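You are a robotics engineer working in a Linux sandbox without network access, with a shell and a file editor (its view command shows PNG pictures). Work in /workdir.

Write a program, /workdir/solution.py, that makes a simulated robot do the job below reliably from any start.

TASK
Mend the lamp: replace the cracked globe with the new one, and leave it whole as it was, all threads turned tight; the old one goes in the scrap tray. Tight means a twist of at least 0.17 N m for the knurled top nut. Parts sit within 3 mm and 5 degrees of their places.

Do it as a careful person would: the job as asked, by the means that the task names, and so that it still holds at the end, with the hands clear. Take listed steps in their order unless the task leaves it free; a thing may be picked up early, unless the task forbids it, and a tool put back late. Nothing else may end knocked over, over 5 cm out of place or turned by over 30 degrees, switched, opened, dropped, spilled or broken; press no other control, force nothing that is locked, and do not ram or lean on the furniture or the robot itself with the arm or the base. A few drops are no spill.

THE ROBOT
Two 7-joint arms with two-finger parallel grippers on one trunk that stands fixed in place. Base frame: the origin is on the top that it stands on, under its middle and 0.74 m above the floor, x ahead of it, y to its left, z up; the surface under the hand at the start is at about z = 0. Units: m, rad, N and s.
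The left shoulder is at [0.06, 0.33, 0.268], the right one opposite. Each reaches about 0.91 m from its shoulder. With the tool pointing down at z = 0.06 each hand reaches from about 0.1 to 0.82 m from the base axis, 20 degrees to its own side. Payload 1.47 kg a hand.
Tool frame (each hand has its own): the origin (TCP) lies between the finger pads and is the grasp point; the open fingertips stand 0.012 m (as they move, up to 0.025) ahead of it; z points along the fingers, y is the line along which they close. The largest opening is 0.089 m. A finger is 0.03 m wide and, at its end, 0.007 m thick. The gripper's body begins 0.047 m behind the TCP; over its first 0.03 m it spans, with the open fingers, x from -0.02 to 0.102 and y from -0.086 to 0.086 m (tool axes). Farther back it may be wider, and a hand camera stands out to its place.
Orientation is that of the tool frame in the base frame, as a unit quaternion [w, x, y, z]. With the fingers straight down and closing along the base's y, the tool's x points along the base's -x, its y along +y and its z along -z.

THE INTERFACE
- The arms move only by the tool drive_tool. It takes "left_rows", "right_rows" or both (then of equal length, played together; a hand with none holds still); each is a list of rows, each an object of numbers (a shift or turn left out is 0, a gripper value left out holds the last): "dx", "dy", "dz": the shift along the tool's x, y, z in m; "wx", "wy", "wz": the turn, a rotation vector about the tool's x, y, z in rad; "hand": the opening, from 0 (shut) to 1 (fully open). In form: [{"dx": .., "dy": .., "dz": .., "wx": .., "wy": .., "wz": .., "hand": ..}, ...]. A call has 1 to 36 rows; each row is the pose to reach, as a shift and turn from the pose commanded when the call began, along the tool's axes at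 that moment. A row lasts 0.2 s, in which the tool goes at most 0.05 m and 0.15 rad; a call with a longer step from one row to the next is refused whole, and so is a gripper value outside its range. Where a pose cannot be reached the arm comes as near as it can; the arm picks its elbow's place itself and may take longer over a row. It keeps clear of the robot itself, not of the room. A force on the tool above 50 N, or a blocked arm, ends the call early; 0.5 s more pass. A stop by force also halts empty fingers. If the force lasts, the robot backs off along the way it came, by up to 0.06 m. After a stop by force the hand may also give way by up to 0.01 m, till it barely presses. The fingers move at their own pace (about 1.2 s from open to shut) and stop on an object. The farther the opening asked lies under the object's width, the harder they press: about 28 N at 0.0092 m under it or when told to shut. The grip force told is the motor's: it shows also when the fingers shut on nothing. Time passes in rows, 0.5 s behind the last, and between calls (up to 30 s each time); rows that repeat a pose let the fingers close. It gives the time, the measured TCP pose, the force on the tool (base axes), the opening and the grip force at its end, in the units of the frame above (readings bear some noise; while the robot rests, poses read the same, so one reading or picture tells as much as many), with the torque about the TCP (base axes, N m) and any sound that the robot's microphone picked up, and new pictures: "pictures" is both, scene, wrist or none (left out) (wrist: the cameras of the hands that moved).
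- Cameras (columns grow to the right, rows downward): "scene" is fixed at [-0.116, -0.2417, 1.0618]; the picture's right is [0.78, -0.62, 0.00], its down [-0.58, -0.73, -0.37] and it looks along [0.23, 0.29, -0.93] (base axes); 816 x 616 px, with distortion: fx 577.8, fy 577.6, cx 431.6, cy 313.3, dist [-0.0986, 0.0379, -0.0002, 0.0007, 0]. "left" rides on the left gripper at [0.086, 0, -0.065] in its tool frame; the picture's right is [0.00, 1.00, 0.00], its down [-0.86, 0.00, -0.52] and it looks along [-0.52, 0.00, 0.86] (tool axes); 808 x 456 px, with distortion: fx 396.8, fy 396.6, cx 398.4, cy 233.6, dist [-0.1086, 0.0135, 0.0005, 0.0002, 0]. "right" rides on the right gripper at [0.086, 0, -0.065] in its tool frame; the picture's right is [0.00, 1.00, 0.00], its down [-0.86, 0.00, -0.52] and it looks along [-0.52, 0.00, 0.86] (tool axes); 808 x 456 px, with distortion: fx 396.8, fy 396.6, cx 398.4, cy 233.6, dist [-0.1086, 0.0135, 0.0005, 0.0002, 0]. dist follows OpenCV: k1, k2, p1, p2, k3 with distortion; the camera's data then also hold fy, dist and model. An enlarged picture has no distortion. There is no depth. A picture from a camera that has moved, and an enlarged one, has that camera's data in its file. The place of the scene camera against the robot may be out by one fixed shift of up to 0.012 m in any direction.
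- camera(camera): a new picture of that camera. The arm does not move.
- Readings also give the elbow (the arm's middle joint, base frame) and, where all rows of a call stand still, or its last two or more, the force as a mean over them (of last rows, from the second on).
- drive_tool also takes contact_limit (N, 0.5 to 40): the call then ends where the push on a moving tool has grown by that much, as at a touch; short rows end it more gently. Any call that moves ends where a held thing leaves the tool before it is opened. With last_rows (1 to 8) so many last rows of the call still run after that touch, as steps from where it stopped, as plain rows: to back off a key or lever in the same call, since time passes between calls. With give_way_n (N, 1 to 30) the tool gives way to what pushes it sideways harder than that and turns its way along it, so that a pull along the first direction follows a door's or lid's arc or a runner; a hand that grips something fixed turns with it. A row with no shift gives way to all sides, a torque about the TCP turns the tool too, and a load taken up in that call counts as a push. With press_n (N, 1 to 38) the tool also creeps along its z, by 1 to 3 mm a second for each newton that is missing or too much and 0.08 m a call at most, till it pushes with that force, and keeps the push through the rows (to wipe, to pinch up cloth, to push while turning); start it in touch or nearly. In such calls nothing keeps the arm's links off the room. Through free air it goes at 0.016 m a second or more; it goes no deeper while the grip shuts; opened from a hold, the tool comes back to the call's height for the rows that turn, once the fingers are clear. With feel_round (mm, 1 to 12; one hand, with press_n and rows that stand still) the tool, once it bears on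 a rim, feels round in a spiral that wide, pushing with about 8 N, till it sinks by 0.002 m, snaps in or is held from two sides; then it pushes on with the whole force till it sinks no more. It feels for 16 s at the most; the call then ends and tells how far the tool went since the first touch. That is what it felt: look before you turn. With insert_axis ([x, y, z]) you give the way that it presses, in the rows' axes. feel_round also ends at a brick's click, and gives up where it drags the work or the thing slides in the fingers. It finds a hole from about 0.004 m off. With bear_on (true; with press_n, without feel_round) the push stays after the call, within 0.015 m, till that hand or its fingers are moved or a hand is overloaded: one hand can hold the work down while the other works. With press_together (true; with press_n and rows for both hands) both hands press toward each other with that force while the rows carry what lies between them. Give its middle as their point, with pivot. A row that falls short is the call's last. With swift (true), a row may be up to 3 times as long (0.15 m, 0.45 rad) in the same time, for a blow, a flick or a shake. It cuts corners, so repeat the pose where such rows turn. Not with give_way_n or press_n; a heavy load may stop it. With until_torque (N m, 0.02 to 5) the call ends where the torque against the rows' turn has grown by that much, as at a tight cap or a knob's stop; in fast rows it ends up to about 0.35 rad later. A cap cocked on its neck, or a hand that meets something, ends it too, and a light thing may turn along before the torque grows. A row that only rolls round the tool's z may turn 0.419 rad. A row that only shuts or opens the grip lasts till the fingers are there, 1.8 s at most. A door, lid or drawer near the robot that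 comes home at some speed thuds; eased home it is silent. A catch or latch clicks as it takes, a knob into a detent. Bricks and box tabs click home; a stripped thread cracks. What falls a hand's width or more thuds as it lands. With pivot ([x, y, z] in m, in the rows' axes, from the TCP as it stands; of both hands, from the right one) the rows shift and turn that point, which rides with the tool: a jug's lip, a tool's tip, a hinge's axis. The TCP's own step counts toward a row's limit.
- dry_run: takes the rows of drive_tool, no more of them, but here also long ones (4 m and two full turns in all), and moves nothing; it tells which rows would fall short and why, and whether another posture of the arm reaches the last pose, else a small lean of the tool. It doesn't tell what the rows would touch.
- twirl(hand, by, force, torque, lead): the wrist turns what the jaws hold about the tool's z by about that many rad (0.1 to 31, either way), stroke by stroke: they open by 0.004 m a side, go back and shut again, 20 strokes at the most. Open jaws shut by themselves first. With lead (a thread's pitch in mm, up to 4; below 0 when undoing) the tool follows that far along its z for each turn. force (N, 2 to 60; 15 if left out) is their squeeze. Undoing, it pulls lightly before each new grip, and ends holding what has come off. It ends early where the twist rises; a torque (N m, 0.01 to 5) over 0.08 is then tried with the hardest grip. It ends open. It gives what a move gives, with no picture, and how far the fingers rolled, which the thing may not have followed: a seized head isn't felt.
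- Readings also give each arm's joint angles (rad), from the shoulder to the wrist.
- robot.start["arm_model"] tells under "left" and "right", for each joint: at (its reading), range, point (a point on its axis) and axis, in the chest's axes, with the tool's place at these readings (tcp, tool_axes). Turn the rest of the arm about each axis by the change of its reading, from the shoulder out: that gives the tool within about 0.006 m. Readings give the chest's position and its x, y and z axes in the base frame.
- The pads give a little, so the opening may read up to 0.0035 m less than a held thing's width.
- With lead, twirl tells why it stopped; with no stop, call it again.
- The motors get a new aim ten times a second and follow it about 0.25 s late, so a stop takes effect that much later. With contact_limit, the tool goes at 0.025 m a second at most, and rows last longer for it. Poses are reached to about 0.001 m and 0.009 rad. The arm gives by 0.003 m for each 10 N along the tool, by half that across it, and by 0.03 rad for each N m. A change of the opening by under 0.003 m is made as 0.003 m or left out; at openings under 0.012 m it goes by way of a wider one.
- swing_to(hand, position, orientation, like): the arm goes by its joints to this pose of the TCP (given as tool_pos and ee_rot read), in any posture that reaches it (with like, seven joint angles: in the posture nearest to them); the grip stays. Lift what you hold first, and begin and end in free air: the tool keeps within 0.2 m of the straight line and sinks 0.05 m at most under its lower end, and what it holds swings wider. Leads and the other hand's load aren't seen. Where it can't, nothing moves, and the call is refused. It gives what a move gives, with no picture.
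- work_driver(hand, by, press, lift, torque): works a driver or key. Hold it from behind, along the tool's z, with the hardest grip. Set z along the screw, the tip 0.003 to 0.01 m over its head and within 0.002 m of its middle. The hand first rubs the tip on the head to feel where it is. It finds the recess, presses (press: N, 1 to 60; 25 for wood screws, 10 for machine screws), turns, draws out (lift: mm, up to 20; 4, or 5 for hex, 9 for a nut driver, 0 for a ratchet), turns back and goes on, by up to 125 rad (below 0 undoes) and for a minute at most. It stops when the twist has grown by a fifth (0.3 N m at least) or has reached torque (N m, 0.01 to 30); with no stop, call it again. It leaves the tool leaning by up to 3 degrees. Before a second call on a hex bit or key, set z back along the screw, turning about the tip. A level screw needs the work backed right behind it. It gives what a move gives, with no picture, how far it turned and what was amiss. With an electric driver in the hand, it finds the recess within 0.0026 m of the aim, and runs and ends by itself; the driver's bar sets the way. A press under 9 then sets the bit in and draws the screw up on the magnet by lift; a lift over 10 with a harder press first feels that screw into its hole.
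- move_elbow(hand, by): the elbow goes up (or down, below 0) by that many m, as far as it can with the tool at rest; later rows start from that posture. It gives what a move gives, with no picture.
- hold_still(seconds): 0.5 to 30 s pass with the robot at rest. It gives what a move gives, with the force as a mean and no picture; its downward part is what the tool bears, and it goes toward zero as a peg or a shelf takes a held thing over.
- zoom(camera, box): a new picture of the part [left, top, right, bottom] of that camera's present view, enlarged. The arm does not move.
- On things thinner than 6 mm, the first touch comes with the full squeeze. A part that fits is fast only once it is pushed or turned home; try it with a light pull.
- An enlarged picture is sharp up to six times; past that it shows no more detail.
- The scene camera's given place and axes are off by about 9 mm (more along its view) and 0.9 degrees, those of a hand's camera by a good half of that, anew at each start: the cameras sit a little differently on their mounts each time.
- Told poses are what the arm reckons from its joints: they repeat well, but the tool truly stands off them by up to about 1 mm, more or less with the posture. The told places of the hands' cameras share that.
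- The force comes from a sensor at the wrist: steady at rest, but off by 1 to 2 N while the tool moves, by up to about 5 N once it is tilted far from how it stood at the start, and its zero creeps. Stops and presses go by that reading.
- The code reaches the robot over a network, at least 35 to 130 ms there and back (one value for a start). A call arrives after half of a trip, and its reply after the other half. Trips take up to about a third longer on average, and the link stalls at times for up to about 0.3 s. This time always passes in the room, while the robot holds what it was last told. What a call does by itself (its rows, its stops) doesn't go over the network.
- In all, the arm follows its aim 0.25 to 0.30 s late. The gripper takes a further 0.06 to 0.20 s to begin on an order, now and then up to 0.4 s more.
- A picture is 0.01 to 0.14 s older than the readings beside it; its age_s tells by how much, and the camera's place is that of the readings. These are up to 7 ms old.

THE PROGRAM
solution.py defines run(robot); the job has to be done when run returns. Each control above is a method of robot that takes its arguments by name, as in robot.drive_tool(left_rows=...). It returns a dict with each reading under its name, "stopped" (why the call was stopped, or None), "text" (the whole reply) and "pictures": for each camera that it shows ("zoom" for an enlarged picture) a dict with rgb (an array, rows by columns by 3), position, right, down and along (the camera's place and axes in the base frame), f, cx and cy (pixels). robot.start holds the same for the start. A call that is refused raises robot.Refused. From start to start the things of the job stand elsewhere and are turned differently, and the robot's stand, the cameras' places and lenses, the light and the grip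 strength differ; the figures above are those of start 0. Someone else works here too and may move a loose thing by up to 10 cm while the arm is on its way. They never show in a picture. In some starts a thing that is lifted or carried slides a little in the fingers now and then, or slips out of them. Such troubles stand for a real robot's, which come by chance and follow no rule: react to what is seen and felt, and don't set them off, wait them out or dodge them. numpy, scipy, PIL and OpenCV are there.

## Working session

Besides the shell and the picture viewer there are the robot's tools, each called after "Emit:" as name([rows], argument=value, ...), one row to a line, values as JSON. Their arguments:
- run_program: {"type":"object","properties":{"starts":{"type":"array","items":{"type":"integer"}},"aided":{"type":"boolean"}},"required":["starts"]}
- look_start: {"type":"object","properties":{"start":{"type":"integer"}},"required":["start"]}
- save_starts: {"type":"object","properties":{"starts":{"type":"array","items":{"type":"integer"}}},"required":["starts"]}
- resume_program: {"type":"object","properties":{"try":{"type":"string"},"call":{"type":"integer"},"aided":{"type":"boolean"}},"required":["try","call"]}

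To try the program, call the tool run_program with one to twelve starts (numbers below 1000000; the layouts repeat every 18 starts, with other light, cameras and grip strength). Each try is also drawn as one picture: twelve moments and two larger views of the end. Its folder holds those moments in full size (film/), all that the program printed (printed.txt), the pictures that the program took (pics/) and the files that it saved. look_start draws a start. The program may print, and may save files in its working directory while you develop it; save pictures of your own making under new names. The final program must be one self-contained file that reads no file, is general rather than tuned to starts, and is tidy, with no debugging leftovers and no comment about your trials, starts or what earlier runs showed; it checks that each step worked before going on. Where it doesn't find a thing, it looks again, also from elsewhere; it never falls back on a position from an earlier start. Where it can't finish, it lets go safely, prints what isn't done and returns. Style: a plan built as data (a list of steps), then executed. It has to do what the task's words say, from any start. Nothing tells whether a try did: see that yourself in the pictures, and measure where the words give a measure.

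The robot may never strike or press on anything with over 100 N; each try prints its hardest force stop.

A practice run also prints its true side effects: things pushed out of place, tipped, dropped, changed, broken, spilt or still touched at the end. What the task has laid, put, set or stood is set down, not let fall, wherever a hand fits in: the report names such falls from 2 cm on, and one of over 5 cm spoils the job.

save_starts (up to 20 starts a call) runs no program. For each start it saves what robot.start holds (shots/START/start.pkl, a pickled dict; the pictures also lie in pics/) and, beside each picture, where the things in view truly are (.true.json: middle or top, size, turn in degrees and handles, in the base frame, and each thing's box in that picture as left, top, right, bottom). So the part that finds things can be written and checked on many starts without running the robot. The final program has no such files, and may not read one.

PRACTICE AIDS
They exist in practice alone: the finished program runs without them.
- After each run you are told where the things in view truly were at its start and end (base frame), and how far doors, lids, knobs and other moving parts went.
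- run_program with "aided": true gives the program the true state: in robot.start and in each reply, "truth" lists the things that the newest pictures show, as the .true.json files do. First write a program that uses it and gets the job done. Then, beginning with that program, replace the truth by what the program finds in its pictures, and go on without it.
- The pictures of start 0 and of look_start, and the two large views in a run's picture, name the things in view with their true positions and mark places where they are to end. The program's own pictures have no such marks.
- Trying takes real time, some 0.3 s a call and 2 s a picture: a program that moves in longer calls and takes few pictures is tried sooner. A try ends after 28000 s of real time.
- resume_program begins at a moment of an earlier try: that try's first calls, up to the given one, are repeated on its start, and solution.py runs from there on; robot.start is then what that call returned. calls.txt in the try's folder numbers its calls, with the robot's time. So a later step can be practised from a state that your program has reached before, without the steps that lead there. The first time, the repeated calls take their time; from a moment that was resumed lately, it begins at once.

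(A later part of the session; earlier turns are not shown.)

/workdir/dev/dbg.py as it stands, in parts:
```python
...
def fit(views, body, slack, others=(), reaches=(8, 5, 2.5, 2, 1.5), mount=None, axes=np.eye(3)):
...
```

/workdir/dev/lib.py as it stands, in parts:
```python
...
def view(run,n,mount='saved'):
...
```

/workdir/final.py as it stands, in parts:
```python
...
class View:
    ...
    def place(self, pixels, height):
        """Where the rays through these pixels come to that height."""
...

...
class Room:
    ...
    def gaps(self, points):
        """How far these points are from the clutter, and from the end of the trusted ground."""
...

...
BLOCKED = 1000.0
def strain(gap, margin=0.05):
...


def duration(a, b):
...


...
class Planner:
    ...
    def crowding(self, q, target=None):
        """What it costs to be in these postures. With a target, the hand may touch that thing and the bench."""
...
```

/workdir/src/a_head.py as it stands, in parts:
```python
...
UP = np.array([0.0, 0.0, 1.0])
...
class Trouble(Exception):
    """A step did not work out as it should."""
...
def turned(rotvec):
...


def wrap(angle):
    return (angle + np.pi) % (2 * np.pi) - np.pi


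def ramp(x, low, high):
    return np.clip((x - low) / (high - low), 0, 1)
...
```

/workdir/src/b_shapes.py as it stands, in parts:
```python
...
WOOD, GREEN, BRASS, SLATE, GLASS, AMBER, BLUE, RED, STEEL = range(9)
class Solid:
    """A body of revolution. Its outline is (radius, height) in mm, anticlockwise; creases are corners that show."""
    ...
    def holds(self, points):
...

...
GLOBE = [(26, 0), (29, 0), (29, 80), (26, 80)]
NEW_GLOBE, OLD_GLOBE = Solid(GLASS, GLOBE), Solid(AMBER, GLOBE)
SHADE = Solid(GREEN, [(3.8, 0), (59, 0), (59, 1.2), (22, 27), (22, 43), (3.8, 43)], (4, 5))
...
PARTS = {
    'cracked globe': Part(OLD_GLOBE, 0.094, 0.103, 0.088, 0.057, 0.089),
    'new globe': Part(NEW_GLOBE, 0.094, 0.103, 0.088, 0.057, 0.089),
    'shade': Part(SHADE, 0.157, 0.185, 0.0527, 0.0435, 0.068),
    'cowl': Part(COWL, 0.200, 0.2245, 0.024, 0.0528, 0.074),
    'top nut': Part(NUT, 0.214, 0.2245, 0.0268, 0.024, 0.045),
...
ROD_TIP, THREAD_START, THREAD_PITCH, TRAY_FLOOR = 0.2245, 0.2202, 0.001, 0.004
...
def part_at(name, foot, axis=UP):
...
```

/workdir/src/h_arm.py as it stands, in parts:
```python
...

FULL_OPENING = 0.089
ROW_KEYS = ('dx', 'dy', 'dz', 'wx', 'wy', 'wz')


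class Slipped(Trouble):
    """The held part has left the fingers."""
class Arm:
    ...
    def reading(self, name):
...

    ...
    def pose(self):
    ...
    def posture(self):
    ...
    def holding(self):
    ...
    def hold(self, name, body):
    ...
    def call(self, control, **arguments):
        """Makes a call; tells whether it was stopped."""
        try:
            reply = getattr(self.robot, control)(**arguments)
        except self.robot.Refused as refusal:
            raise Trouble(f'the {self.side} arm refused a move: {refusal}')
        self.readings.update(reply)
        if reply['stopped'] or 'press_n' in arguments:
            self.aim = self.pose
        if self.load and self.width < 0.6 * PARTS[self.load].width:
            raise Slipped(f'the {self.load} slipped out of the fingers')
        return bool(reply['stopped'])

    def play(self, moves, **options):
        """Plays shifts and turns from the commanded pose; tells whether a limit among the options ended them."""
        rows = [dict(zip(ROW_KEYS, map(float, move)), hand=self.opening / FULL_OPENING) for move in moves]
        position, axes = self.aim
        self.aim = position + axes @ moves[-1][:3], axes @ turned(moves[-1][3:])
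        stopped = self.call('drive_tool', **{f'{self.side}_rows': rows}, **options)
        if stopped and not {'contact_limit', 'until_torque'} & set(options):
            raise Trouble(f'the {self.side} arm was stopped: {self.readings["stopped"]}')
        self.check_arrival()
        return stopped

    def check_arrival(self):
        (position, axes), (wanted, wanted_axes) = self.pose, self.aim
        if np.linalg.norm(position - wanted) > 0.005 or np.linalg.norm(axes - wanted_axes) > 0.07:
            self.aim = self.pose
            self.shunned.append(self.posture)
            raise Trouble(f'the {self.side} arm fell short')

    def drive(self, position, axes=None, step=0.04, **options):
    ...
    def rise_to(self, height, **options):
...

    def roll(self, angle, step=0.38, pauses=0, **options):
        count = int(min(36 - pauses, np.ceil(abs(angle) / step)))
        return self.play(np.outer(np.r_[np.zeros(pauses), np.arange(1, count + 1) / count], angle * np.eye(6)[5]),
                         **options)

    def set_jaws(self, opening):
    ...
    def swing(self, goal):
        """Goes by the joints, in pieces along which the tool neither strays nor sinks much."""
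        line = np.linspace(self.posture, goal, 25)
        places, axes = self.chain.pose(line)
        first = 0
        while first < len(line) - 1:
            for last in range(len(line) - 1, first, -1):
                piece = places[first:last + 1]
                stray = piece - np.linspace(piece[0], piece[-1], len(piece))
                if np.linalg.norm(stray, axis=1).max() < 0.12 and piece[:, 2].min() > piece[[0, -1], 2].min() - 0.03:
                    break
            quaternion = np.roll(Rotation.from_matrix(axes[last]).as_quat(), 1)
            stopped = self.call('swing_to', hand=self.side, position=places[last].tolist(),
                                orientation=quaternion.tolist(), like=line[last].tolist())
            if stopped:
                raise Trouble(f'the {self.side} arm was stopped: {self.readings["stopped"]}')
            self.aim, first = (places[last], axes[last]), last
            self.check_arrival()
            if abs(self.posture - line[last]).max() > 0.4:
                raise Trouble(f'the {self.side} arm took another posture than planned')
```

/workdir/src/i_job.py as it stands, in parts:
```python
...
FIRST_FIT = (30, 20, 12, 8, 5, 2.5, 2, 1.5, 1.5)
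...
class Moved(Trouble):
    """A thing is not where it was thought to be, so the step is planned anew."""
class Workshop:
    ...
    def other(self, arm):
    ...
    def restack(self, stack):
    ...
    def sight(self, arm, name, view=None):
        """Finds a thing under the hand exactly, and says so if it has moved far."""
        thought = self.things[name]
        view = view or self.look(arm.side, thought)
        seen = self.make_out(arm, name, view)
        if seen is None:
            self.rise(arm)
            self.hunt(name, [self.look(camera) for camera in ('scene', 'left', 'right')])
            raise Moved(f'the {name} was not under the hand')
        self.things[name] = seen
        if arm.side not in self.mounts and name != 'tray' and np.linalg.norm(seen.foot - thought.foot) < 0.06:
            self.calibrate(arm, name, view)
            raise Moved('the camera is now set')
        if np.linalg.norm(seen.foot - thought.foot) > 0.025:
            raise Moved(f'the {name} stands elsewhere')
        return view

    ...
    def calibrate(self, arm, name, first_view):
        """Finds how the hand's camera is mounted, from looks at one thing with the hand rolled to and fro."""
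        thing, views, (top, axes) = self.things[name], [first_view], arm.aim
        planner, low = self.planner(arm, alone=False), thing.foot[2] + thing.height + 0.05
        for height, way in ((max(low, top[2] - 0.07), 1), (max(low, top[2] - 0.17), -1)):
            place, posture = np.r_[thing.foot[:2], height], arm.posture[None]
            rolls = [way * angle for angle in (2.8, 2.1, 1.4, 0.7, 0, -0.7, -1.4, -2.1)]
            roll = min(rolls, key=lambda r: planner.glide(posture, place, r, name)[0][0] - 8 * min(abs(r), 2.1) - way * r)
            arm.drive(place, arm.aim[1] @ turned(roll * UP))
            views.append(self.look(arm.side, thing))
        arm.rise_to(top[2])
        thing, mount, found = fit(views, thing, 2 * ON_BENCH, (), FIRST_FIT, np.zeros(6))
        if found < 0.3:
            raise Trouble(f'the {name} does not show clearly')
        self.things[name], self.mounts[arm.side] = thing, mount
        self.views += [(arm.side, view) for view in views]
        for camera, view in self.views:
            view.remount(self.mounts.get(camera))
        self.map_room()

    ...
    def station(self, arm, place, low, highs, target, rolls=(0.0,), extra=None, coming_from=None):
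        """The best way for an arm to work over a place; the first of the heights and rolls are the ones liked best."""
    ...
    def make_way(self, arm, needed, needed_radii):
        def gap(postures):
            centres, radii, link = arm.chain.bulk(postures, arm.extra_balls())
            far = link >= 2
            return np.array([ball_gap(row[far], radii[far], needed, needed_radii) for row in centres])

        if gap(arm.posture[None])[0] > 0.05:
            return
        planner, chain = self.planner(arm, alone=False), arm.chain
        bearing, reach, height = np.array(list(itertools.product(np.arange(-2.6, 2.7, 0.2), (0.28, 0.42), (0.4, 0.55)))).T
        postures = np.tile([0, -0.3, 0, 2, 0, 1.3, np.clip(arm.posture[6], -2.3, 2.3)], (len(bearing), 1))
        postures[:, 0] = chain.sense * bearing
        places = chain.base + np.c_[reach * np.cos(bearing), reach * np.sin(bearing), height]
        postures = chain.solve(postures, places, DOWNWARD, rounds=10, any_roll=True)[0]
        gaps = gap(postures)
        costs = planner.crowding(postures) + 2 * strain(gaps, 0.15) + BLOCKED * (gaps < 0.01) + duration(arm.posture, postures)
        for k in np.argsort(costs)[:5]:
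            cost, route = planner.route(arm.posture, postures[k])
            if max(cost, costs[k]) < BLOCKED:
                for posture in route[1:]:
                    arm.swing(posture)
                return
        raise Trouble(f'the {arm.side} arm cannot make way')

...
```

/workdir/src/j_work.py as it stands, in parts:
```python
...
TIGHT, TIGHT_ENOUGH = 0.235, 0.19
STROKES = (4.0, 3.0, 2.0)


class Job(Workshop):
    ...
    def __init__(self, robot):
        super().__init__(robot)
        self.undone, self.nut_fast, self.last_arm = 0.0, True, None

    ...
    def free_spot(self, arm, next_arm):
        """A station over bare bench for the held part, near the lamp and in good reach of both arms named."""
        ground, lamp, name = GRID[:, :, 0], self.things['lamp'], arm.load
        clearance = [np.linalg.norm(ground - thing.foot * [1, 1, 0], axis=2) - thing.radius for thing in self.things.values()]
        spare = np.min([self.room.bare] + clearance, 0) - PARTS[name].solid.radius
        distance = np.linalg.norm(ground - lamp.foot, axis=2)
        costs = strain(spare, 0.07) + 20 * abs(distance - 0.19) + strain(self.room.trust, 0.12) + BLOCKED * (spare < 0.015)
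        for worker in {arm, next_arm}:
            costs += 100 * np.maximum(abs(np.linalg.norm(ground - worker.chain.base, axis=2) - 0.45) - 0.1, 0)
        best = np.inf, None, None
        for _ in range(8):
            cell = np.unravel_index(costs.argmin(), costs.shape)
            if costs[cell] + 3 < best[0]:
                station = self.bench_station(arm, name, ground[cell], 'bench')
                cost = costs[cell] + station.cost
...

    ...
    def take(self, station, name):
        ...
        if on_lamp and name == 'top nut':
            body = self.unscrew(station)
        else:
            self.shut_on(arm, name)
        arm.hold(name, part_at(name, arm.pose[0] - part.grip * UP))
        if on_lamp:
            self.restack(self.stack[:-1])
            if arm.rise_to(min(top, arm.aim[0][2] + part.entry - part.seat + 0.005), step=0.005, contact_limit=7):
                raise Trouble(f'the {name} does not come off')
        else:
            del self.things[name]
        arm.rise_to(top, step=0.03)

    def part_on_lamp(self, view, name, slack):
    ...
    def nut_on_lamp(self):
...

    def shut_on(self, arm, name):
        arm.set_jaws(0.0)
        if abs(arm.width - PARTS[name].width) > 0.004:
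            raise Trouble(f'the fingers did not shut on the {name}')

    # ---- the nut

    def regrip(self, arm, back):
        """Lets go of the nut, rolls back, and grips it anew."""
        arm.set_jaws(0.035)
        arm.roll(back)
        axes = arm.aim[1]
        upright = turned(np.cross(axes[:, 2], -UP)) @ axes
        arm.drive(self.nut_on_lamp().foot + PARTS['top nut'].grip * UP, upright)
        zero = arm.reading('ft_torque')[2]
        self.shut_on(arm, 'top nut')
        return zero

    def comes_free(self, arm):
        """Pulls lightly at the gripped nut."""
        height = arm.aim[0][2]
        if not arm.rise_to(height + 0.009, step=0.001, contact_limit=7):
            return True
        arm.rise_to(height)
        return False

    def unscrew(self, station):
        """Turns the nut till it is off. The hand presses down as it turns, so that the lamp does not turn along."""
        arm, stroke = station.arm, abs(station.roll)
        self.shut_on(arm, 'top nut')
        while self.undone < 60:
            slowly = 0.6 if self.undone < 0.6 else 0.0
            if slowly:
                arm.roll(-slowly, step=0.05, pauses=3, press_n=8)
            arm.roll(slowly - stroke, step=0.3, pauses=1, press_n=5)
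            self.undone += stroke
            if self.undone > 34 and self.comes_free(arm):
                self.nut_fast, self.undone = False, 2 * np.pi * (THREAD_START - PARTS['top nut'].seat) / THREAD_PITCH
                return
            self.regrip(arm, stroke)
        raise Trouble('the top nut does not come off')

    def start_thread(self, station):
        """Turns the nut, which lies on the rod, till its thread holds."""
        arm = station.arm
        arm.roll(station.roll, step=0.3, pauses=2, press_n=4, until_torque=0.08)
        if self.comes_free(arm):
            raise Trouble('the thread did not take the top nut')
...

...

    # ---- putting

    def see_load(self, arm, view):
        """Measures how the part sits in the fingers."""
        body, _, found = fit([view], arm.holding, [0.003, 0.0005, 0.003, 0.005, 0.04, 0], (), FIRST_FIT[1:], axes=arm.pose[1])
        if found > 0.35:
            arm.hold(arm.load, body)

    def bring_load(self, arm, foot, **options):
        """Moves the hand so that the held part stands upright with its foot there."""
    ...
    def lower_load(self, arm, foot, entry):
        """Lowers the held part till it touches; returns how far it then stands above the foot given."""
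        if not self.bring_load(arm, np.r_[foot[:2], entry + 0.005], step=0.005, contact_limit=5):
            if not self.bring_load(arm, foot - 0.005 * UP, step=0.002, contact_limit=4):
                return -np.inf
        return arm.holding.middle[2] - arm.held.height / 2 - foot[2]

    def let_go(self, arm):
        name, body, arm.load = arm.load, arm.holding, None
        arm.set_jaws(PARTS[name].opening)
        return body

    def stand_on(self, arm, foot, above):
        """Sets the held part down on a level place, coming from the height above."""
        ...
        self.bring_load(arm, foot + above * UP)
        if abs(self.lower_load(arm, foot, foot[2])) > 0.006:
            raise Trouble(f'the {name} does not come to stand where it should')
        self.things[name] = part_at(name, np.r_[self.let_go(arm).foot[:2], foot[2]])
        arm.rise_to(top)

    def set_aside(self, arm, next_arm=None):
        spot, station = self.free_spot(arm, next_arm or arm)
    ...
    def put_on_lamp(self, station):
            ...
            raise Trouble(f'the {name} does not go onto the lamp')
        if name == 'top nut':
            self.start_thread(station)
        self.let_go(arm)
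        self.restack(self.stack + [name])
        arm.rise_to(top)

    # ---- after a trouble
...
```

View /workdir/dev/m.png

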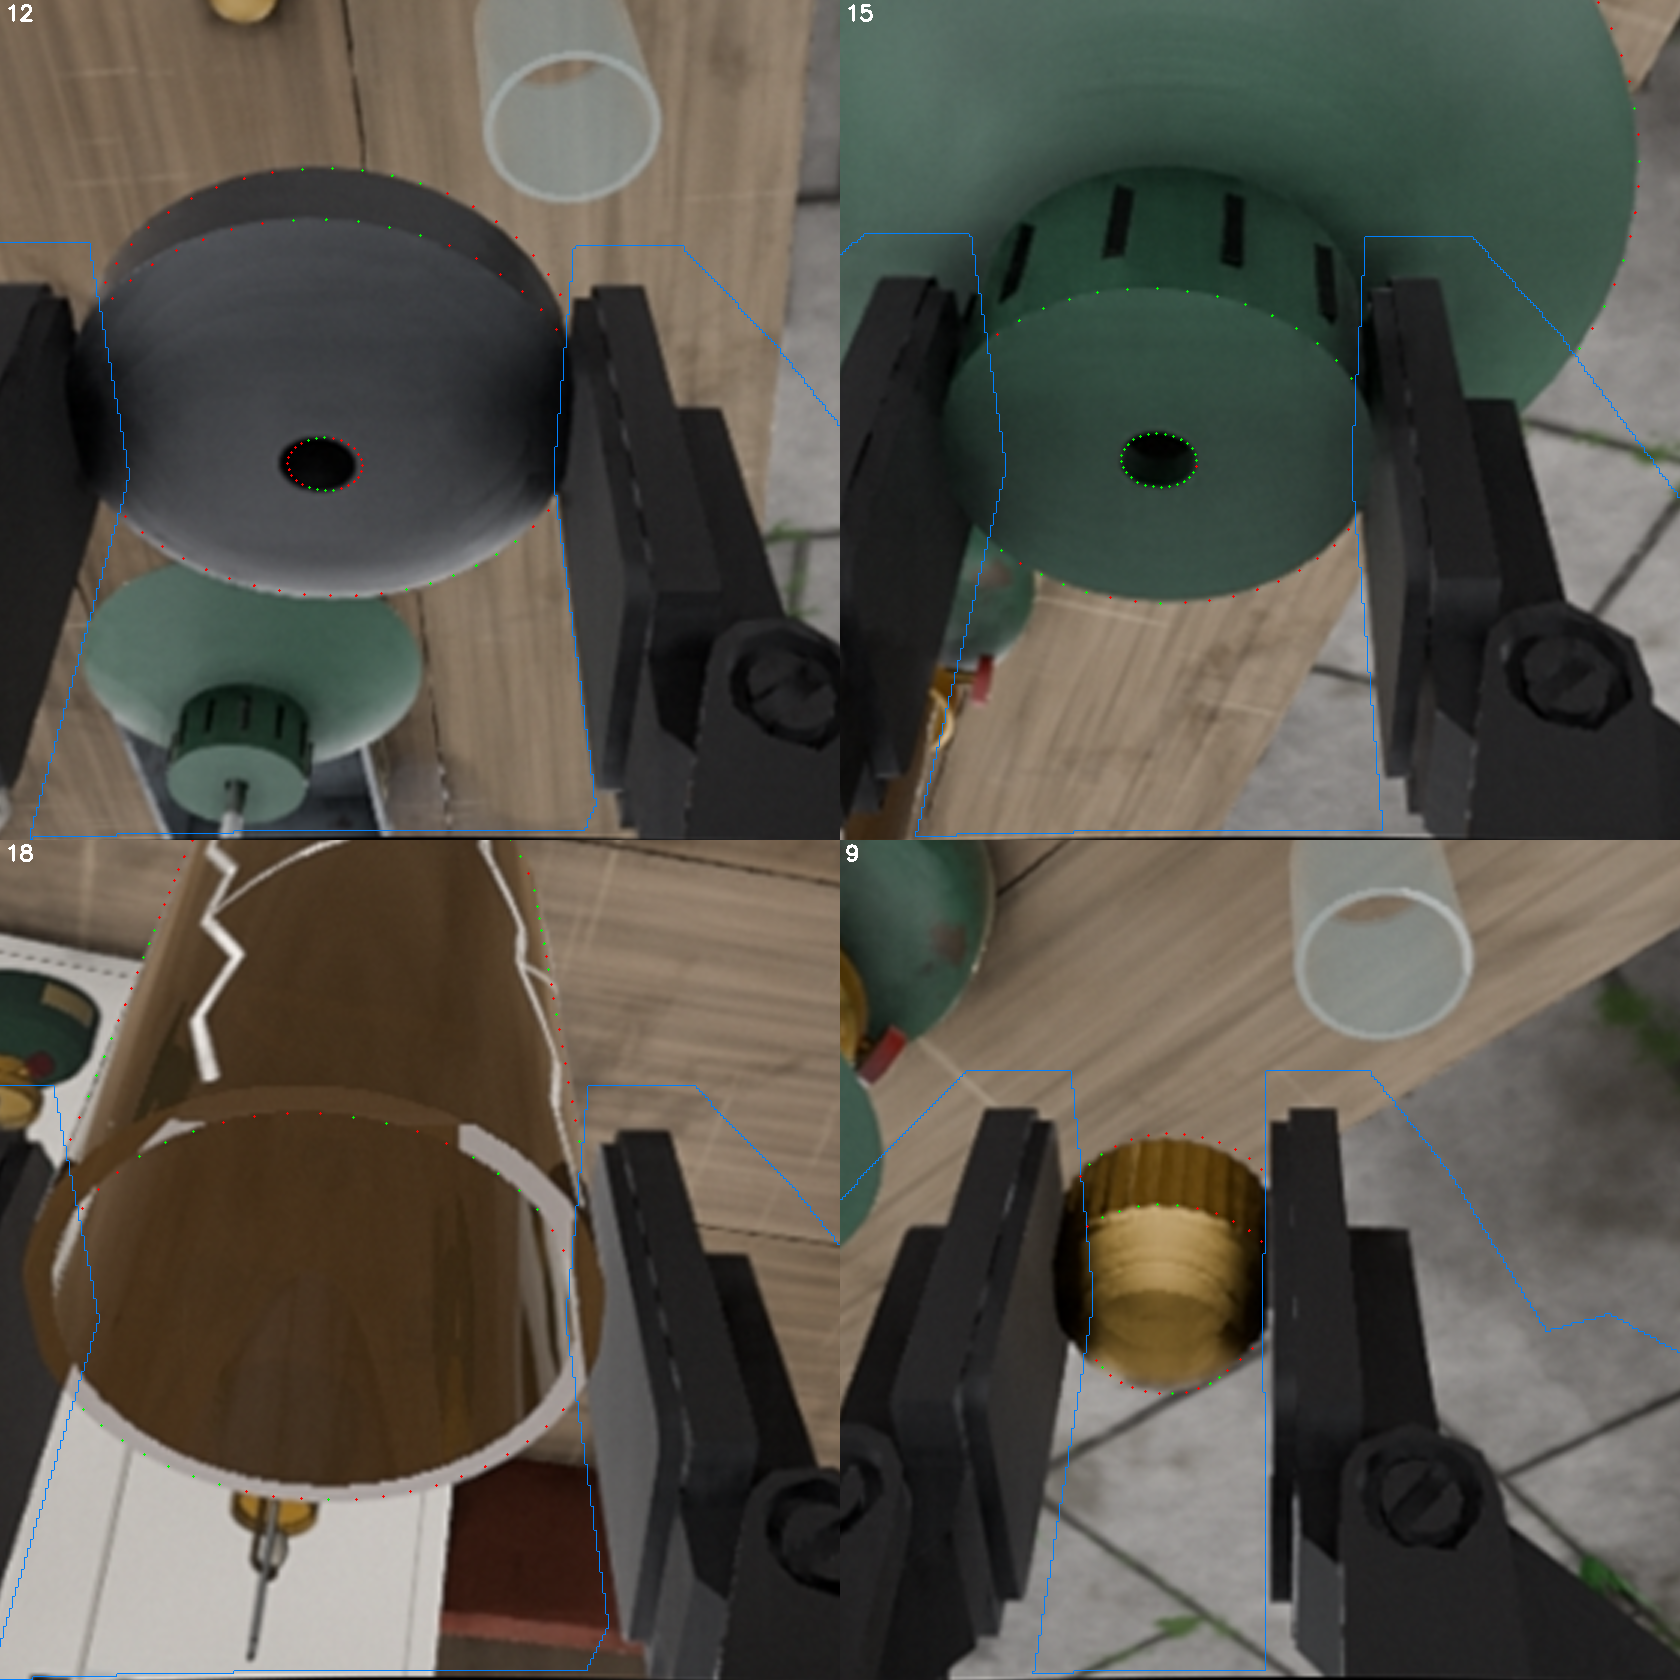

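```bash
cd /workdir; cp -r src dev/src_v1; python3 - <<'E'
import re
def sub(f,a,b,n=1):
    s=open(f).read(); assert s.count(a)>=1,(f,a); open(f,'w').write(s.replace(a,b,n))
sub('src/a_head.py','''def wrap(angle):
    return (angle + np.pi) % (2 * np.pi) - np.pi


''','''def roll_between(axes, other_axes):
    turn = axes.T @ other_axes
    return np.arctan2(turn[1, 0], turn[0, 0])


''')
sub('src/b_shapes.py','Solid(GLASS, GLOBE), Solid(AMBER, GLOBE)','Solid(GLASS, GLOBE, (2, 3)), Solid(AMBER, GLOBE, (2, 3))')
H='src/h_arm.py'
sub(H,'''        if reply['stopped'] or 'press_n' in arguments:
            self.aim = self.pose
        if self.load and self.width < 0.6 * PARTS[self.load].width:
            raise Slipped(f'the {self.load} slipped out of the fingers')
        return bool(reply['stopped'])
''','''        (position, axes), (wanted, wanted_axes), stopped = self.pose, self.aim, reply['stopped'] or ''
        if 'measured' in stopped:
            self.aim = self.pose
        elif stopped or 'press_n' in arguments:
            depth = GIVE * max(self.reading('ft_force')[2], 0) * ('press_n' in arguments)
            self.aim = np.r_[wanted[:2], position[2] - depth], wanted_axes @ turned(roll_between(wanted_axes, axes) * UP)
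        if self.load and self.width < 0.6 * PARTS[self.load].width:
            raise Slipped(f'the {self.load} slipped out of the fingers')
        if stopped and ('measured' in stopped or not {'contact_limit', 'until_torque'} & set(arguments)):
            raise Trouble(f'the {self.side} arm was stopped: {stopped}')
        return bool(stopped)
''')
sub(H,'''        if stopped and not {'contact_limit', 'until_torque'} & set(options):
            raise Trouble(f'the {self.side} arm was stopped: {self.readings["stopped"]}')
        self.check_arrival()
        return stopped
''','''        if np.any(moves) and not options:
            self.check_arrival()
        return stopped
''')
sub(H,'''        if np.linalg.norm(position - wanted) > 0.005 or np.linalg.norm(axes - wanted_axes) > 0.07:
            self.aim = self.pose
            self.shunned.append(self.posture)
            raise Trouble(f'the {self.side} arm fell short')
''','''        if np.linalg.norm(position - wanted) > 0.006 or np.linalg.norm(axes - wanted_axes) > 0.07:
            self.aim = self.pose
            self.shunned.append(self.posture)
            raise Trouble(f'the {self.side} arm fell short')
        if abs(position[2] - wanted[2]) > 0.0012:
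            self.aim = np.r_[wanted[:2], position[2]], wanted_axes
''')
sub(H,'''    def roll(self, angle, step=0.38, pauses=0, **options):
        count = int(min(36 - pauses, np.ceil(abs(angle) / step)))
        return self.play(np.outer(np.r_[np.zeros(pauses), np.arange(1, count + 1) / count], angle * np.eye(6)[5]),
                         **options)
''','''    def roll(self, angle, step=0.38, pauses=0, place=None, **options):
        """Rolls about the tool's z after some rows at rest; the first row that rolls also goes to the place."""
        count = int(np.clip(np.ceil(abs(angle) / step), 1, 36 - pauses))
        moves = np.zeros((pauses + count, 6))
        moves[pauses:, 5] = angle * np.arange(1, count + 1) / count
        if place is not None:
            moves = np.insert(moves, pauses, 0, axis=0)
            moves[pauses:, :3] = (place - self.aim[0]) @ self.aim[1]
        return self.play(moves, **options)
''')
sub(H,"the first row that rolls also goes to the place.","with a place, it goes there first.")
sub(H,'''            stopped = self.call('swing_to', hand=self.side, position=places[last].tolist(),
                                orientation=quaternion.tolist(), like=line[last].tolist())
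            if stopped:
                raise Trouble(f'the {self.side} arm was stopped: {self.readings["stopped"]}')
''','''            self.call('swing_to', hand=self.side, position=places[last].tolist(), orientation=quaternion.tolist(),
                      like=line[last].tolist())
''')
sub(H,"FULL_OPENING = 0.089\n","FULL_OPENING = 0.089\nGIVE = 0.0006  # how far the commanded pose lies beyond the tool for each newton of a press\n")
sub(H,'''"""Makes a call; tells whether it was stopped."""''','''"""Makes a call and keeps track of the commanded pose (aim); tells whether a limit asked for ended it."""''')
sub(H,'''"""Plays shifts and turns from the commanded pose; tells whether a limit among the options ended them."""''','''"""Plays rows of shifts and turns from the commanded pose."""''')
I='src/i_job.py'
sub(I,'''        self.things[name] = seen
        if arm.side not in self.mounts and name != 'tray' and np.linalg.norm(seen.foot - thought.foot) < 0.06:
            self.calibrate(arm, name, view)
            raise Moved('the camera is now set')
        if np.linalg.norm(seen.foot - thought.foot) > 0.025:
''','''        self.things[name] = seen
        if arm.side not in self.mounts and name != 'tray' and np.linalg.norm(seen.foot - thought.foot) < 0.06:
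            self.calibrate(arm, name, view)
        if np.linalg.norm(self.things[name].foot - thought.foot) > 0.025:
''')
sub(I,'''        thing, views, (top, axes) = self.things[name], [first_view], arm.aim
        planner, low = self.planner(arm, alone=False), thing.foot[2] + thing.height + 0.05
        for height, way in ((max(low, top[2] - 0.07), 1), (max(low, top[2] - 0.17), -1)):
''','''        thing, views, top, home = self.things[name], [first_view], arm.aim[0][2], arm.posture
        planner, low = self.planner(arm, alone=False), thing.foot[2] + thing.height + 0.05
        for height, way in ((max(low, top - 0.07), 1), (max(low, top - 0.17), -1)):
''')
sub(I,'''        arm.rise_to(top[2])
''','''        arm.rise_to(top)
        arm.swing(home)
''')
sub(I,'''        if gap(arm.posture[None])[0] > 0.05:
            return
''','''        present = gap(arm.posture[None])[0]
        if present > 0.05:
            return
''')
sub(I,'''        costs = planner.crowding(postures) + 2 * strain(gaps, 0.15) + BLOCKED * (gaps < 0.01) + duration(arm.posture, postures)
        for k in np.argsort(costs)[:5]:
''','''        costs = planner.crowding(postures) + 2 * strain(gaps, 0.25) + BLOCKED * (gaps < 0.01) + duration(arm.posture, postures)
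        for k in np.argsort(costs)[:5]:
            if 0.01 < present > gaps[k] - 0.01:
                return
''')
J='src/j_work.py'
sub(J,"self.undone, self.nut_fast, self.last_arm = 0.0, True, None","self.undone, self.last_arm = 0.0, None")
sub(J,"costs = strain(spare, 0.07) + 20 * abs(distance - 0.19) + strain(self.room.trust, 0.12) + BLOCKED * (spare < 0.015)",
"""costs = strain(spare, 0.055) + 30 * abs(distance - 0.19) + strain(self.room.trust, 0.1) + BLOCKED * (spare < 0.015)
        bulk = self.other(arm).bulk()[0]
        costs += 0.2 * strain(np.linalg.norm(ground[..., None, :2] - bulk[:, :2], axis=3).min(2), 0.3)""")
sub(J,'''            body = self.unscrew(station)
        else:
            self.shut_on(arm, name)
        arm.hold(name, part_at(name, arm.pose[0] - part.grip * UP))
        if on_lamp:
            self.restack(self.stack[:-1])
            if arm.rise_to(min(top, arm.aim[0][2] + part.entry - part.seat + 0.005), step=0.005, contact_limit=7):
                raise Trouble(f'the {name} does not come off')
        else:
            del self.things[name]
        arm.rise_to(top, step=0.03)
''','''            self.unscrew(station)
        else:
            self.shut_on(arm, name)
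            if on_lamp and not self.comes_free(arm, part.entry - part.seat + 0.005):
                raise Trouble(f'the {name} does not come off')
        arm.hold(name, part_at(name, arm.pose[0] - part.grip * UP))
        if on_lamp:
            self.restack(self.stack[:-1])
        else:
            del self.things[name]
        arm.rise_to(top, step=0.03)
''')
s=open(J).read()
a=s.index("    def regrip(self"); b=s.index("    # ---- putting")
s=s[:a]+'''    def regrip(self, arm, back):
        """Lets go of the nut, rolls back, and grips it anew; returns the torque read while the fingers were open."""
        arm.opening, grasp = 0.035, self.nut_on_lamp().foot + PARTS['top nut'].grip * UP
        arm.roll(back, pauses=1, place=grasp)
        if abs(arm.aim[0][2] - grasp[2]) > 0.0005:
            arm.drive(grasp)
        return self.shut_on(arm, 'top nut')

    def unscrew(self, station):
        """Turns the nut till it is off. The hand presses down as it turns, so that the lamp does not turn along."""
        arm, stroke = station.arm, abs(station.roll)
        self.shut_on(arm, 'top nut')
        while self.undone < 1.5 * WHOLE_THREAD:
            slowly = 0.6 if self.undone < 0.6 else 0.0
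            if slowly:
                arm.roll(-slowly, step=0.05, pauses=3, press_n=8)
            arm.roll(slowly - stroke, step=0.3, pauses=1, press_n=5)
            self.undone += stroke
            if self.undone > WHOLE_THREAD and self.comes_free(arm):
                self.undone = WHOLE_THREAD
                return
            self.regrip(arm, stroke)
        raise Trouble('the top nut does not come off')

    def start_thread(self, station):
        """Turns the nut, which lies on the rod, till its thread holds."""
        arm = station.arm
        arm.roll(station.roll, step=0.3, pauses=2, press_n=4, until_torque=0.08)
        if self.comes_free(arm):
            arm.hold(self.stack[-1], part_at('top nut', arm.pose[0] - PARTS['top nut'].grip * UP))
            self.restack(self.stack[:-1])
            raise Trouble('the thread did not take the top nut')
        self.undone -= station.roll

    def screw_down(self, station):
        """Runs the nut down in strokes, then draws it tight in small pressed steps, reading the twist."""
        arm, stroke = station.arm, station.roll
        zero = self.shut_on(arm, 'top nut')
        for _ in range(30):
            start, step = arm.aim[1], 0.3 if self.undone > stroke + 5 else 0.14
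            stopped = arm.roll(stroke, step=step, pauses=2, press_n=6, until_torque=0.06)
            seated = stopped or arm.reading('ft_torque')[2] - zero > 0.07
            rolled = (roll_between(start, arm.aim[1]) + 1) % (2 * np.pi) - 1
            self.undone = max(self.undone - rolled, 0.0)
            zero = self.regrip(arm, -rolled)
            if seated:
                break
        twists = [0.0]
        while len(twists) < 14 and twists[-1] < TIGHT and (len(twists) < 5 or twists[-1] > twists[-4] + 0.01):
            arm.roll(0.08, step=0.04, pauses=2, press_n=8)
            twists.append(arm.reading('ft_torque')[2] - zero)
        arm.set_jaws(PARTS['top nut'].opening)
        if max(twists) < TIGHT_ENOUGH:
            raise Trouble('the top nut is not tight')
        self.undone = 0.0

'''+s[b:]
open(J,'w').write(s)
sub(J,'''    def shut_on(self, arm, name):
        arm.set_jaws(0.0)
        if abs(arm.width - PARTS[name].width) > 0.004:
            raise Trouble(f'the fingers did not shut on the {name}')
''','''    def shut_on(self, arm, name):
        """Grips a part; returns the torque about the upright that was read just before."""
        zero = arm.reading('ft_torque')[2]
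        arm.set_jaws(0.0)
        if abs(arm.width - PARTS[name].width) > 0.004:
            raise Trouble(f'the fingers did not shut on the {name}')
        return zero

    def comes_free(self, arm, way=0.012):
        """Pulls lightly at the gripped part, and goes back if the lamp holds it."""
        height = arm.pose[0][2]
        if not arm.rise_to(height + way, step=way / 10, contact_limit=7 + max(arm.reading('ft_force')[2], 0) / 2):
            return True
        arm.rise_to(height)
        return False
''')
sub(J,'''"""Lets go of the nut, rolls back, and grips it anew; returns the torque read while the fingers were open."""''','''"""Lets go of the nut, rolls back, and grips it anew."""''')
sub(J,"STROKES = (4.0, 3.0, 2.0)\n","STROKES = (4.0, 3.0, 2.0)\nWHOLE_THREAD = 2 * np.pi * (THREAD_START - PARTS['top nut'].seat) / THREAD_PITCH\n")
sub(J,'''        body, _, found = fit([view], arm.holding, [0.003, 0.0005, 0.003, 0.005, 0.04, 0], (), FIRST_FIT[1:], axes=arm.pose[1])
        if found > 0.35:
            arm.hold(arm.load, body)
''','''        thought, axes = arm.holding, arm.pose[1]
        body, _, found = fit([view], thought, [0.002, 0.0015, 0, 0, 0, 0], (), FIRST_FIT[3:], axes=axes)
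        slid, _, slid_found = fit([view], thought, [0.004, 0.0015, 0.006, 0.005, 0.06, 0], (), FIRST_FIT, axes=axes)
        change = max(abs(slid.foot[2] - thought.foot[2]) / 0.0025, np.linalg.norm(slid.axis - thought.axis) / 0.03)
        if change > 1 and slid_found > found + 0.05:
            body, found = slid, slid_found
        if found > 0.35:
            arm.hold(arm.load, body)
''')
sub(J,'''            if not self.bring_load(arm, foot - 0.005 * UP, step=0.002, contact_limit=4):
''','''            if not self.bring_load(arm, foot - 0.01 * UP, step=0.002, contact_limit=3.5):
''')
sub(J,'''        if abs(self.lower_load(arm, foot, foot[2])) > 0.006:''','''        if not -0.008 < self.lower_load(arm, foot, foot[2]) < 0.012:''')
sub(J,'''        if name == 'top nut':
            self.start_thread(station)
        self.let_go(arm)
        self.restack(self.stack + [name])
        arm.rise_to(top)
''','''        arm.load = None
        self.restack(self.stack + [name])
        if name == 'top nut':
            self.start_thread(station)
        arm.set_jaws(part.opening)
        arm.rise_to(top)
''')
sub(J,'''    def let_go(self, arm):
        name, body, arm.load = arm.load, arm.holding, None
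        arm.set_jaws(PARTS[name].opening)
        return body

''','')
sub(J,'''        self.things[name] = part_at(name, np.r_[self.let_go(arm).foot[:2], foot[2]])
''','''        self.things[name], arm.load = part_at(name, np.r_[arm.holding.foot[:2], foot[2]]), None
        arm.set_jaws(PARTS[name].opening)
''')
E
./build.sh; cat > dev/a.py <<'E'
exec(open('/workdir/dev/lib.py').read())
for n in (12,15,18,9):
    v=view('014',n)
    for sl,re in (([0.002, 0.0015, 0, 0, 0, 0],FIRST_FIT[3:]),([0.004, 0.0015, 0.006, 0.005, 0.06, 0],FIRST_FIT)):
        b=fit([v],v.held,sl, (), re, axes=v.pose[1]); print(n,(b[0].middle-v.held.middle)@v.pose[1]*1e3,(b[0].axis-v.held.axis)@v.pose[1],b[2])
E
python3 dev/a.py; grep -n "torque" dev/ex*.py | head
```

```text
1499 solution.py
12 [-0.3271 -1.1415 -0.    ] [ 0. -0. -0.] 0.7912087912087912
12 [-0.1628 -1.1145 -0.3682] [ 0.0098 -0.0002  0.    ] 0.9222222222222223
15 [ 0.6228 -0.571   0.    ] [ 0. -0.  0.] 0.8151260504201681
15 [ 0.2075 -0.6958  0.4889] [0.001  0.0006 0.    ] 0.9915966386554622
18 [-0.9079  0.1387 -0.    ] [ 0.  0. -0.] 0.6402877697841727
18 [-3.3012  0.0148  3.7888] [-0.0502 -0.0003  0.0013] 0.42953020134228187
9 [-2.3057  0.2588 -0.    ] [-0. -0. -0.] 0.3
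9 [-2.1573 -0.2584 -1.5223] [ 0.0068 -0.0001  0.0001] 0.5945945945945946
dev/ex4.py:6:    rep=robot.hold_still(seconds=0.5); print(rep['right_ft_force'],rep['right_ft_torque'])
dev/ex4.py:10:            print(step,kw,rep['right_tool_pos'],rep['right_ft_force'],rep['right_ft_torque'],rep['right_grip_width'],yaws(rep),rep['stopped'])
dev/ex5.py:9:        print(tag,rep['time'],rep['right_tool_pos'],rep['right_ft_force'],rep['right_ft_torque'],rep['right_grip_width'],t and (t['centre'],t['yaw'],t['tilt']),u and (u['centre'],u['yaw']),rep['stopped'])
dev/ex6.py:8:        print(tag,rep['time'],rep['right_tool_pos'],rep['right_ee_rot'],rep['right_ft_force'],rep['right_ft_torque'],rep['right_grip_width'],[(n,t['centre'],t['yaw'],t['tilt']) for n in names for t in [T(rep,n)] if t],rep['stopped'])
dev/ex7.py:8:        if tag!='move': print(tag,rep['time'],rep['right_tool_pos'],rep['right_ft_force'],rep['right_ft_torque'],rep['right_grip_width'],[(n,t['centre'],t['yaw'],t['tilt']) for n in a.names for t in [T(rep,n)] if t],(rep['stopped'] or '')[:30])
dev/ex7.py:31:    rep=robot.drive_tool(right_rows=[{}]+[{'wz':0.3*i} for i in range(1,15)],press_n=4,until_torque=0.08); brief('on',rep)
dev/ex8.py:8:        if tag!='move': print(tag,rep['right_tool_pos'],rep['right_ft_force'],rep['right_ft_torque'],rep['right_grip_width'],[(t['centre'],t['yaw'],t['tilt']) for n in ('nut','tank') for t in [T(rep,n)] if t],(rep['stopped'] or '')[:30],[l for l in rep['text'].split('\n') if 'sound' in l or 'click' in l])
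```

Emit:
run_program(starts=[2,0], aided=true)

```text
start 2: the program ran to its end; ended at 531 s after 257 calls; force stops 0; side effects: none; picture: runs/015_start2/film.png
truly, at the start (base frame, m): new globe middle [0.407, 0.001, 0.04], turned 32.0 degrees; lamp shade middle [0.438, -0.198, 0.179], turned 135.0 degrees; vent cowl middle [0.438, -0.198, 0.207], turned 135.0 degrees; knurled top nut middle [0.438, -0.198, 0.224], turned 135.0 degrees; cracked globe middle [0.438, -0.198, 0.134], turned 135.0 degrees; scrap tray top [0.587, -0.428, 0.004], turned 137.0 degrees; lamp leaflet middle [0.31, -0.516, 0.133], turned 133.0 degrees; lamp tank middle [0.438, -0.198, 0.112], turned 135.0 degrees; scrap tray middle [0.587, -0.428, 0.02], turned 137.0 degrees
truly, at the end (base frame, m): new globe middle [0.442, -0.194, 0.134], turned -4.0 degrees; lamp shade middle [0.442, -0.194, 0.179], turned 155.0 degrees; vent cowl middle [0.442, -0.195, 0.207], turned 84.0 degrees; knurled top nut middle [0.442, -0.194, 0.223], turned -112.0 degrees; cracked globe middle [0.586, -0.426, 0.044], turned 104.0 degrees; scrap tray top [0.587, -0.428, 0.004], turned 137.0 degrees; lamp tank middle [0.442, -0.194, 0.112], turned 133.0 degrees; lamp leaflet middle [0.31, -0.516, 0.133], turned 133.0 degrees; scrap tray middle [0.587, -0.428, 0.02], turned 137.0 degrees
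15 2.24 0.04 1.13 -1.29]
  #247 t518 r rows31 wz4.00 {'press_n': 6, 'until_t': 0.06} p[441.7 -195.9 240.6] e[0.3 0.4 -0.7] r[1 3 -2301] w23.1 F[-1.1 1.4 -0.2] T-0.08 q[0.18 -0.23 0.15 2.24 0.04 1.12 -1.27] STOP stopped in row 4 (right hand): the torque grew by the amount asked; the commanded pose is now the measured one <nut [442 -194 223] y-111 t0> <tank [442 -194 112] y133 t0>
turn the top nut tight: the right arm was stopped: stopped in row 4 (right hand): the torque grew by the amount asked; the commanded pose is now the measured one
 recover 
  #248 t519 r rows1 wz0.00  p[441.8 -195.9 240.6] e[0.1 0.0 0.0] r[0 0 0] w42.4 F[-0.8 0.6 -0.4] T0.01 q[0.18 -0.23 0.15 2.24 0.04 1.12 -1.27]
  #249 t521 r rows3 wz0.00  p[441.4 -196.6 340.1] e[-0.3 -0.7 0.1] r[1 -1 -0] w42.4 F[-0.6 0.4 -0.8] T0.01 q[0.18 -0.26 0.14 1.99 0.04 1.41 -1.28]
 travel right cost 0.2 roll 4.0
  #250 t522 r swing  p[441.4 -196.4 340.2] e[0.0 -0.1 0.2] r[3 0 -0] w42.4 F[-0.8 0.7 -0.8] T0.00 q[0.18 -0.26 0.13 1.98 0.04 1.41 -1.29]
  #251 camera {'camera': 'right'}
    fit lamp v[38] foot[441.7 -195.3 -0.0] d[0.3 1.0 -0.0] tilt[-0 -0] found 0.91
  #252 t524 r rows2 wz0.00  p[441.5 -195.3 271.0] e[-0.2 -0.0 -0.3] r[3 0 -0] w45.6 F[-0.5 0.4 -0.6] T0.00 q[0.18 -0.24 0.14 2.17 0.04 1.21 -1.29]
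  #253 t526 r rows6 wz-0.00 {'contact': 5} p[441.7 -195.5 240.6] e[0.0 -0.2 -0.7] r[3 0 -0] w45.6 F[-0.8 0.7 -0.4] T0.00 q[0.19 -0.23 0.14 2.24 0.04 1.12 -1.29]
 screw_down right cost 0.2 roll 4.0
  #254 t527 r rows1 wz0.00  p[441.7 -195.5 240.6] e[0.0 -0.2 -0.7] r[3 0 -0] w23.1 F[-0.9 0.6 -0.2] T0.01 q[0.19 -0.23 0.14 2.24 0.04 1.12 -1.29]
  #255 t528 r rows31 wz4.00 {'press_n': 6, 'until_t': 0.06} p[441.6 -195.2 240.6] e[-0.1 0.1 -0.7] r[4 4 -2293] w23.1 F[-1.2 1.4 -0.1] T-0.09 q[0.19 -0.23 0.14 2.24 0.04 1.12 -1.28] STOP stopped in row 4 (right hand): the torque grew by the amount asked; the commanded pose is now the measured one <shade [442 -194 179] y155 t0>
turn the top nut tight: the right arm was stopped: stopped in row 4 (right hand): the torque grew by the amount asked; the commanded pose is now the measured one
 recover 
  #256 t530 r rows1 wz0.00  p[441.6 -195.2 240.6] e[0.0 0.0 0.0] r[-1 1 1] w42.4 F[-0.7 0.6 -0.4] T0.00 q[0.19 -0.23 0.14 2.24 0.04 1.12 -1.28]
  #257 t531 r rows3 wz0.00  p[441.5 -195.3 340.4] e[-0.1 -0.1 0.4] r[0 0 0] w42.4 F[-0.4 0.7 -0.7] T0.00 q[0.19 -0.26 0.13 1.98 0.04 1.41 -1.28]
Not done: turn the top nut tight; take the hands clear
real 1168 cpu 35 sim 530.9 pics 39

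start 0: the program ran to its end; ended at 566 s after 278 calls; force stops 0; side effects: none; picture: runs/015_start0/film.png
truly, at the start (base frame, m): new globe middle [0.056, -0.193, 0.04], turned -172.0 degrees; lamp shade middle [0.13, -0.05, 0.179], turned -90.0 degrees; vent cowl middle [0.13, -0.05, 0.207], turned -90.0 degrees; knurled top nut middle [0.13, -0.05, 0.224], turned -90.0 degrees; scrap tray top [0.231, 0.236, 0.004], turned -117.0 degrees; lamp leaflet middle [0.466, 0.205, 0.133], turned -90.0 degrees
truly, at the end (base frame, m): new globe middle [0.14, -0.062, 0.134], turned -172.0 degrees; lamp shade middle [0.14, -0.062, 0.179], turned -139.0 degrees; vent cowl middle [0.14, -0.062, 0.207], turned -168.0 degrees; knurled top nut middle [0.14, -0.061, 0.223], turned 87.0 degrees; cracked globe middle [0.228, 0.237, 0.044], turned -14.0 degrees; scrap tray top [0.231, 0.236, 0.004], turned -117.0 degrees; lamp tank middle [0.14, -0.061, 0.112], turned -94.0 degrees
552 l rows31 wz4.00 {'press_n': 6, 'until_t': 0.06} p[138.2 -60.5 241.4] e[0.8 -0.0 0.1] r[5 -2 -2291] w24.9 F[0.3 -0.4 0.0] T-0.06 q[1.00 -0.26 0.35 2.26 0.09 1.13 1.27] STOP stopped in row 4 (left hand): the torque grew by the amount asked; the commanded pose is now the measured one <new [139 -61 134] y-171 t0> <shade [139 -61 179] y-138 t0> <nut [139 -60 223] y90 t0>
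turn the top nut tight: the left arm was stopped: stopped in row 4 (left hand): the torque grew by the amount asked; the commanded pose is now the measured one
 recover 
  #269 t554 l rows1 wz0.00  p[137.5 -60.0 241.4] e[-0.7 0.5 0.0] r[0 0 0] w45.1 F[-0.7 -0.2 -0.2] T0.01 q[1.00 -0.27 0.35 2.26 0.09 1.13 1.28]
  #270 t555 l rows3 wz0.00  p[137.6 -60.2 340.0] e[-0.6 0.3 0.0] r[-2 -2 -0] w45.1 F[-0.9 -0.3 -0.1] T0.00 q[0.98 -0.29 0.34 2.00 0.09 1.42 1.27]
 travel left cost 0.9 roll 4.0
  #271 t557 l swing  p[137.5 -60.3 339.6] e[0.1 0.2 -0.4] r[0 -4 1] w45.1 F[-0.5 -0.3 -0.1] T0.01 q[0.97 -0.29 0.34 2.00 0.09 1.42 1.29]
  #272 camera {'camera': 'left'}
    fit lamp v[40] foot[138.3 -61.4 -0.0] d[0.9 -1.0 -0.0] tilt[0 0] found 0.83
  #273 t558 l rows2 wz-0.00  p[138.4 -61.4 271.2] e[0.1 0.0 -0.1] r[2 -4 1] w45.1 F[-0.8 -0.5 -0.8] T0.01 q[0.97 -0.28 0.36 2.19 0.10 1.22 1.29]
  #274 t560 l rows6 wz-0.00 {'contact': 5} p[138.1 -61.6 241.1] e[-0.2 -0.2 -0.2] r[2 -4 1] w45.1 F[-0.7 -0.4 0.1] T0.01 q[0.97 -0.26 0.38 2.25 0.10 1.13 1.29]
 screw_down left cost 0.9 roll 4.0
  #275 t562 l rows1 wz0.00  p[138.2 -60.9 241.1] e[-0.1 0.5 -0.2] r[2 -4 1] w24.9 F[-1.0 2.1 0.7] T0.00 q[0.97 -0.26 0.38 2.26 0.10 1.13 1.29]
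  #276 t563 l rows31 wz4.00 {'press_n': 6, 'until_t': 0.06} p[139.2 -61.5 241.1] e[0.9 -0.1 -0.2] r[7 -3 -2332] w24.9 F[0.2 -1.2 -0.3] T-0.05 q[0.97 -0.26 0.38 2.26 0.10 1.13 1.24] STOP stopped in row 4 (left hand): the torque grew by the amount asked; the commanded pose is now the measured one <cowl [140 -62 207] y-168 t0> <tank [140 -61 112] y-94 t0>
turn the top nut tight: the left arm was stopped: stopped in row 4 (left hand): the torque grew by the amount asked; the commanded pose is now the measured one
 recover 
  #277 t564 l rows1 wz0.00  p[139.2 -61.5 241.0] e[0.0 0.0 -0.1] r[0 0 0] w45.1 F[-0.7 -0.3 -0.3] T0.00 q[0.97 -0.26 0.38 2.26 0.10 1.13 1.24]
  #278 t566 l rows3 wz0.00  p[139.0 -61.0 340.0] e[-0.2 0.5 -0.0] r[-2 0 -0] w45.1 F[-0.7 -0.2 -0.3] T0.01 q[0.95 -0.29 0.36 2.00 0.10 1.41 1.24]
Not done: turn the top nut tight; take the hands clear
real 1218 cpu 36 sim 565.6 pics 41
```

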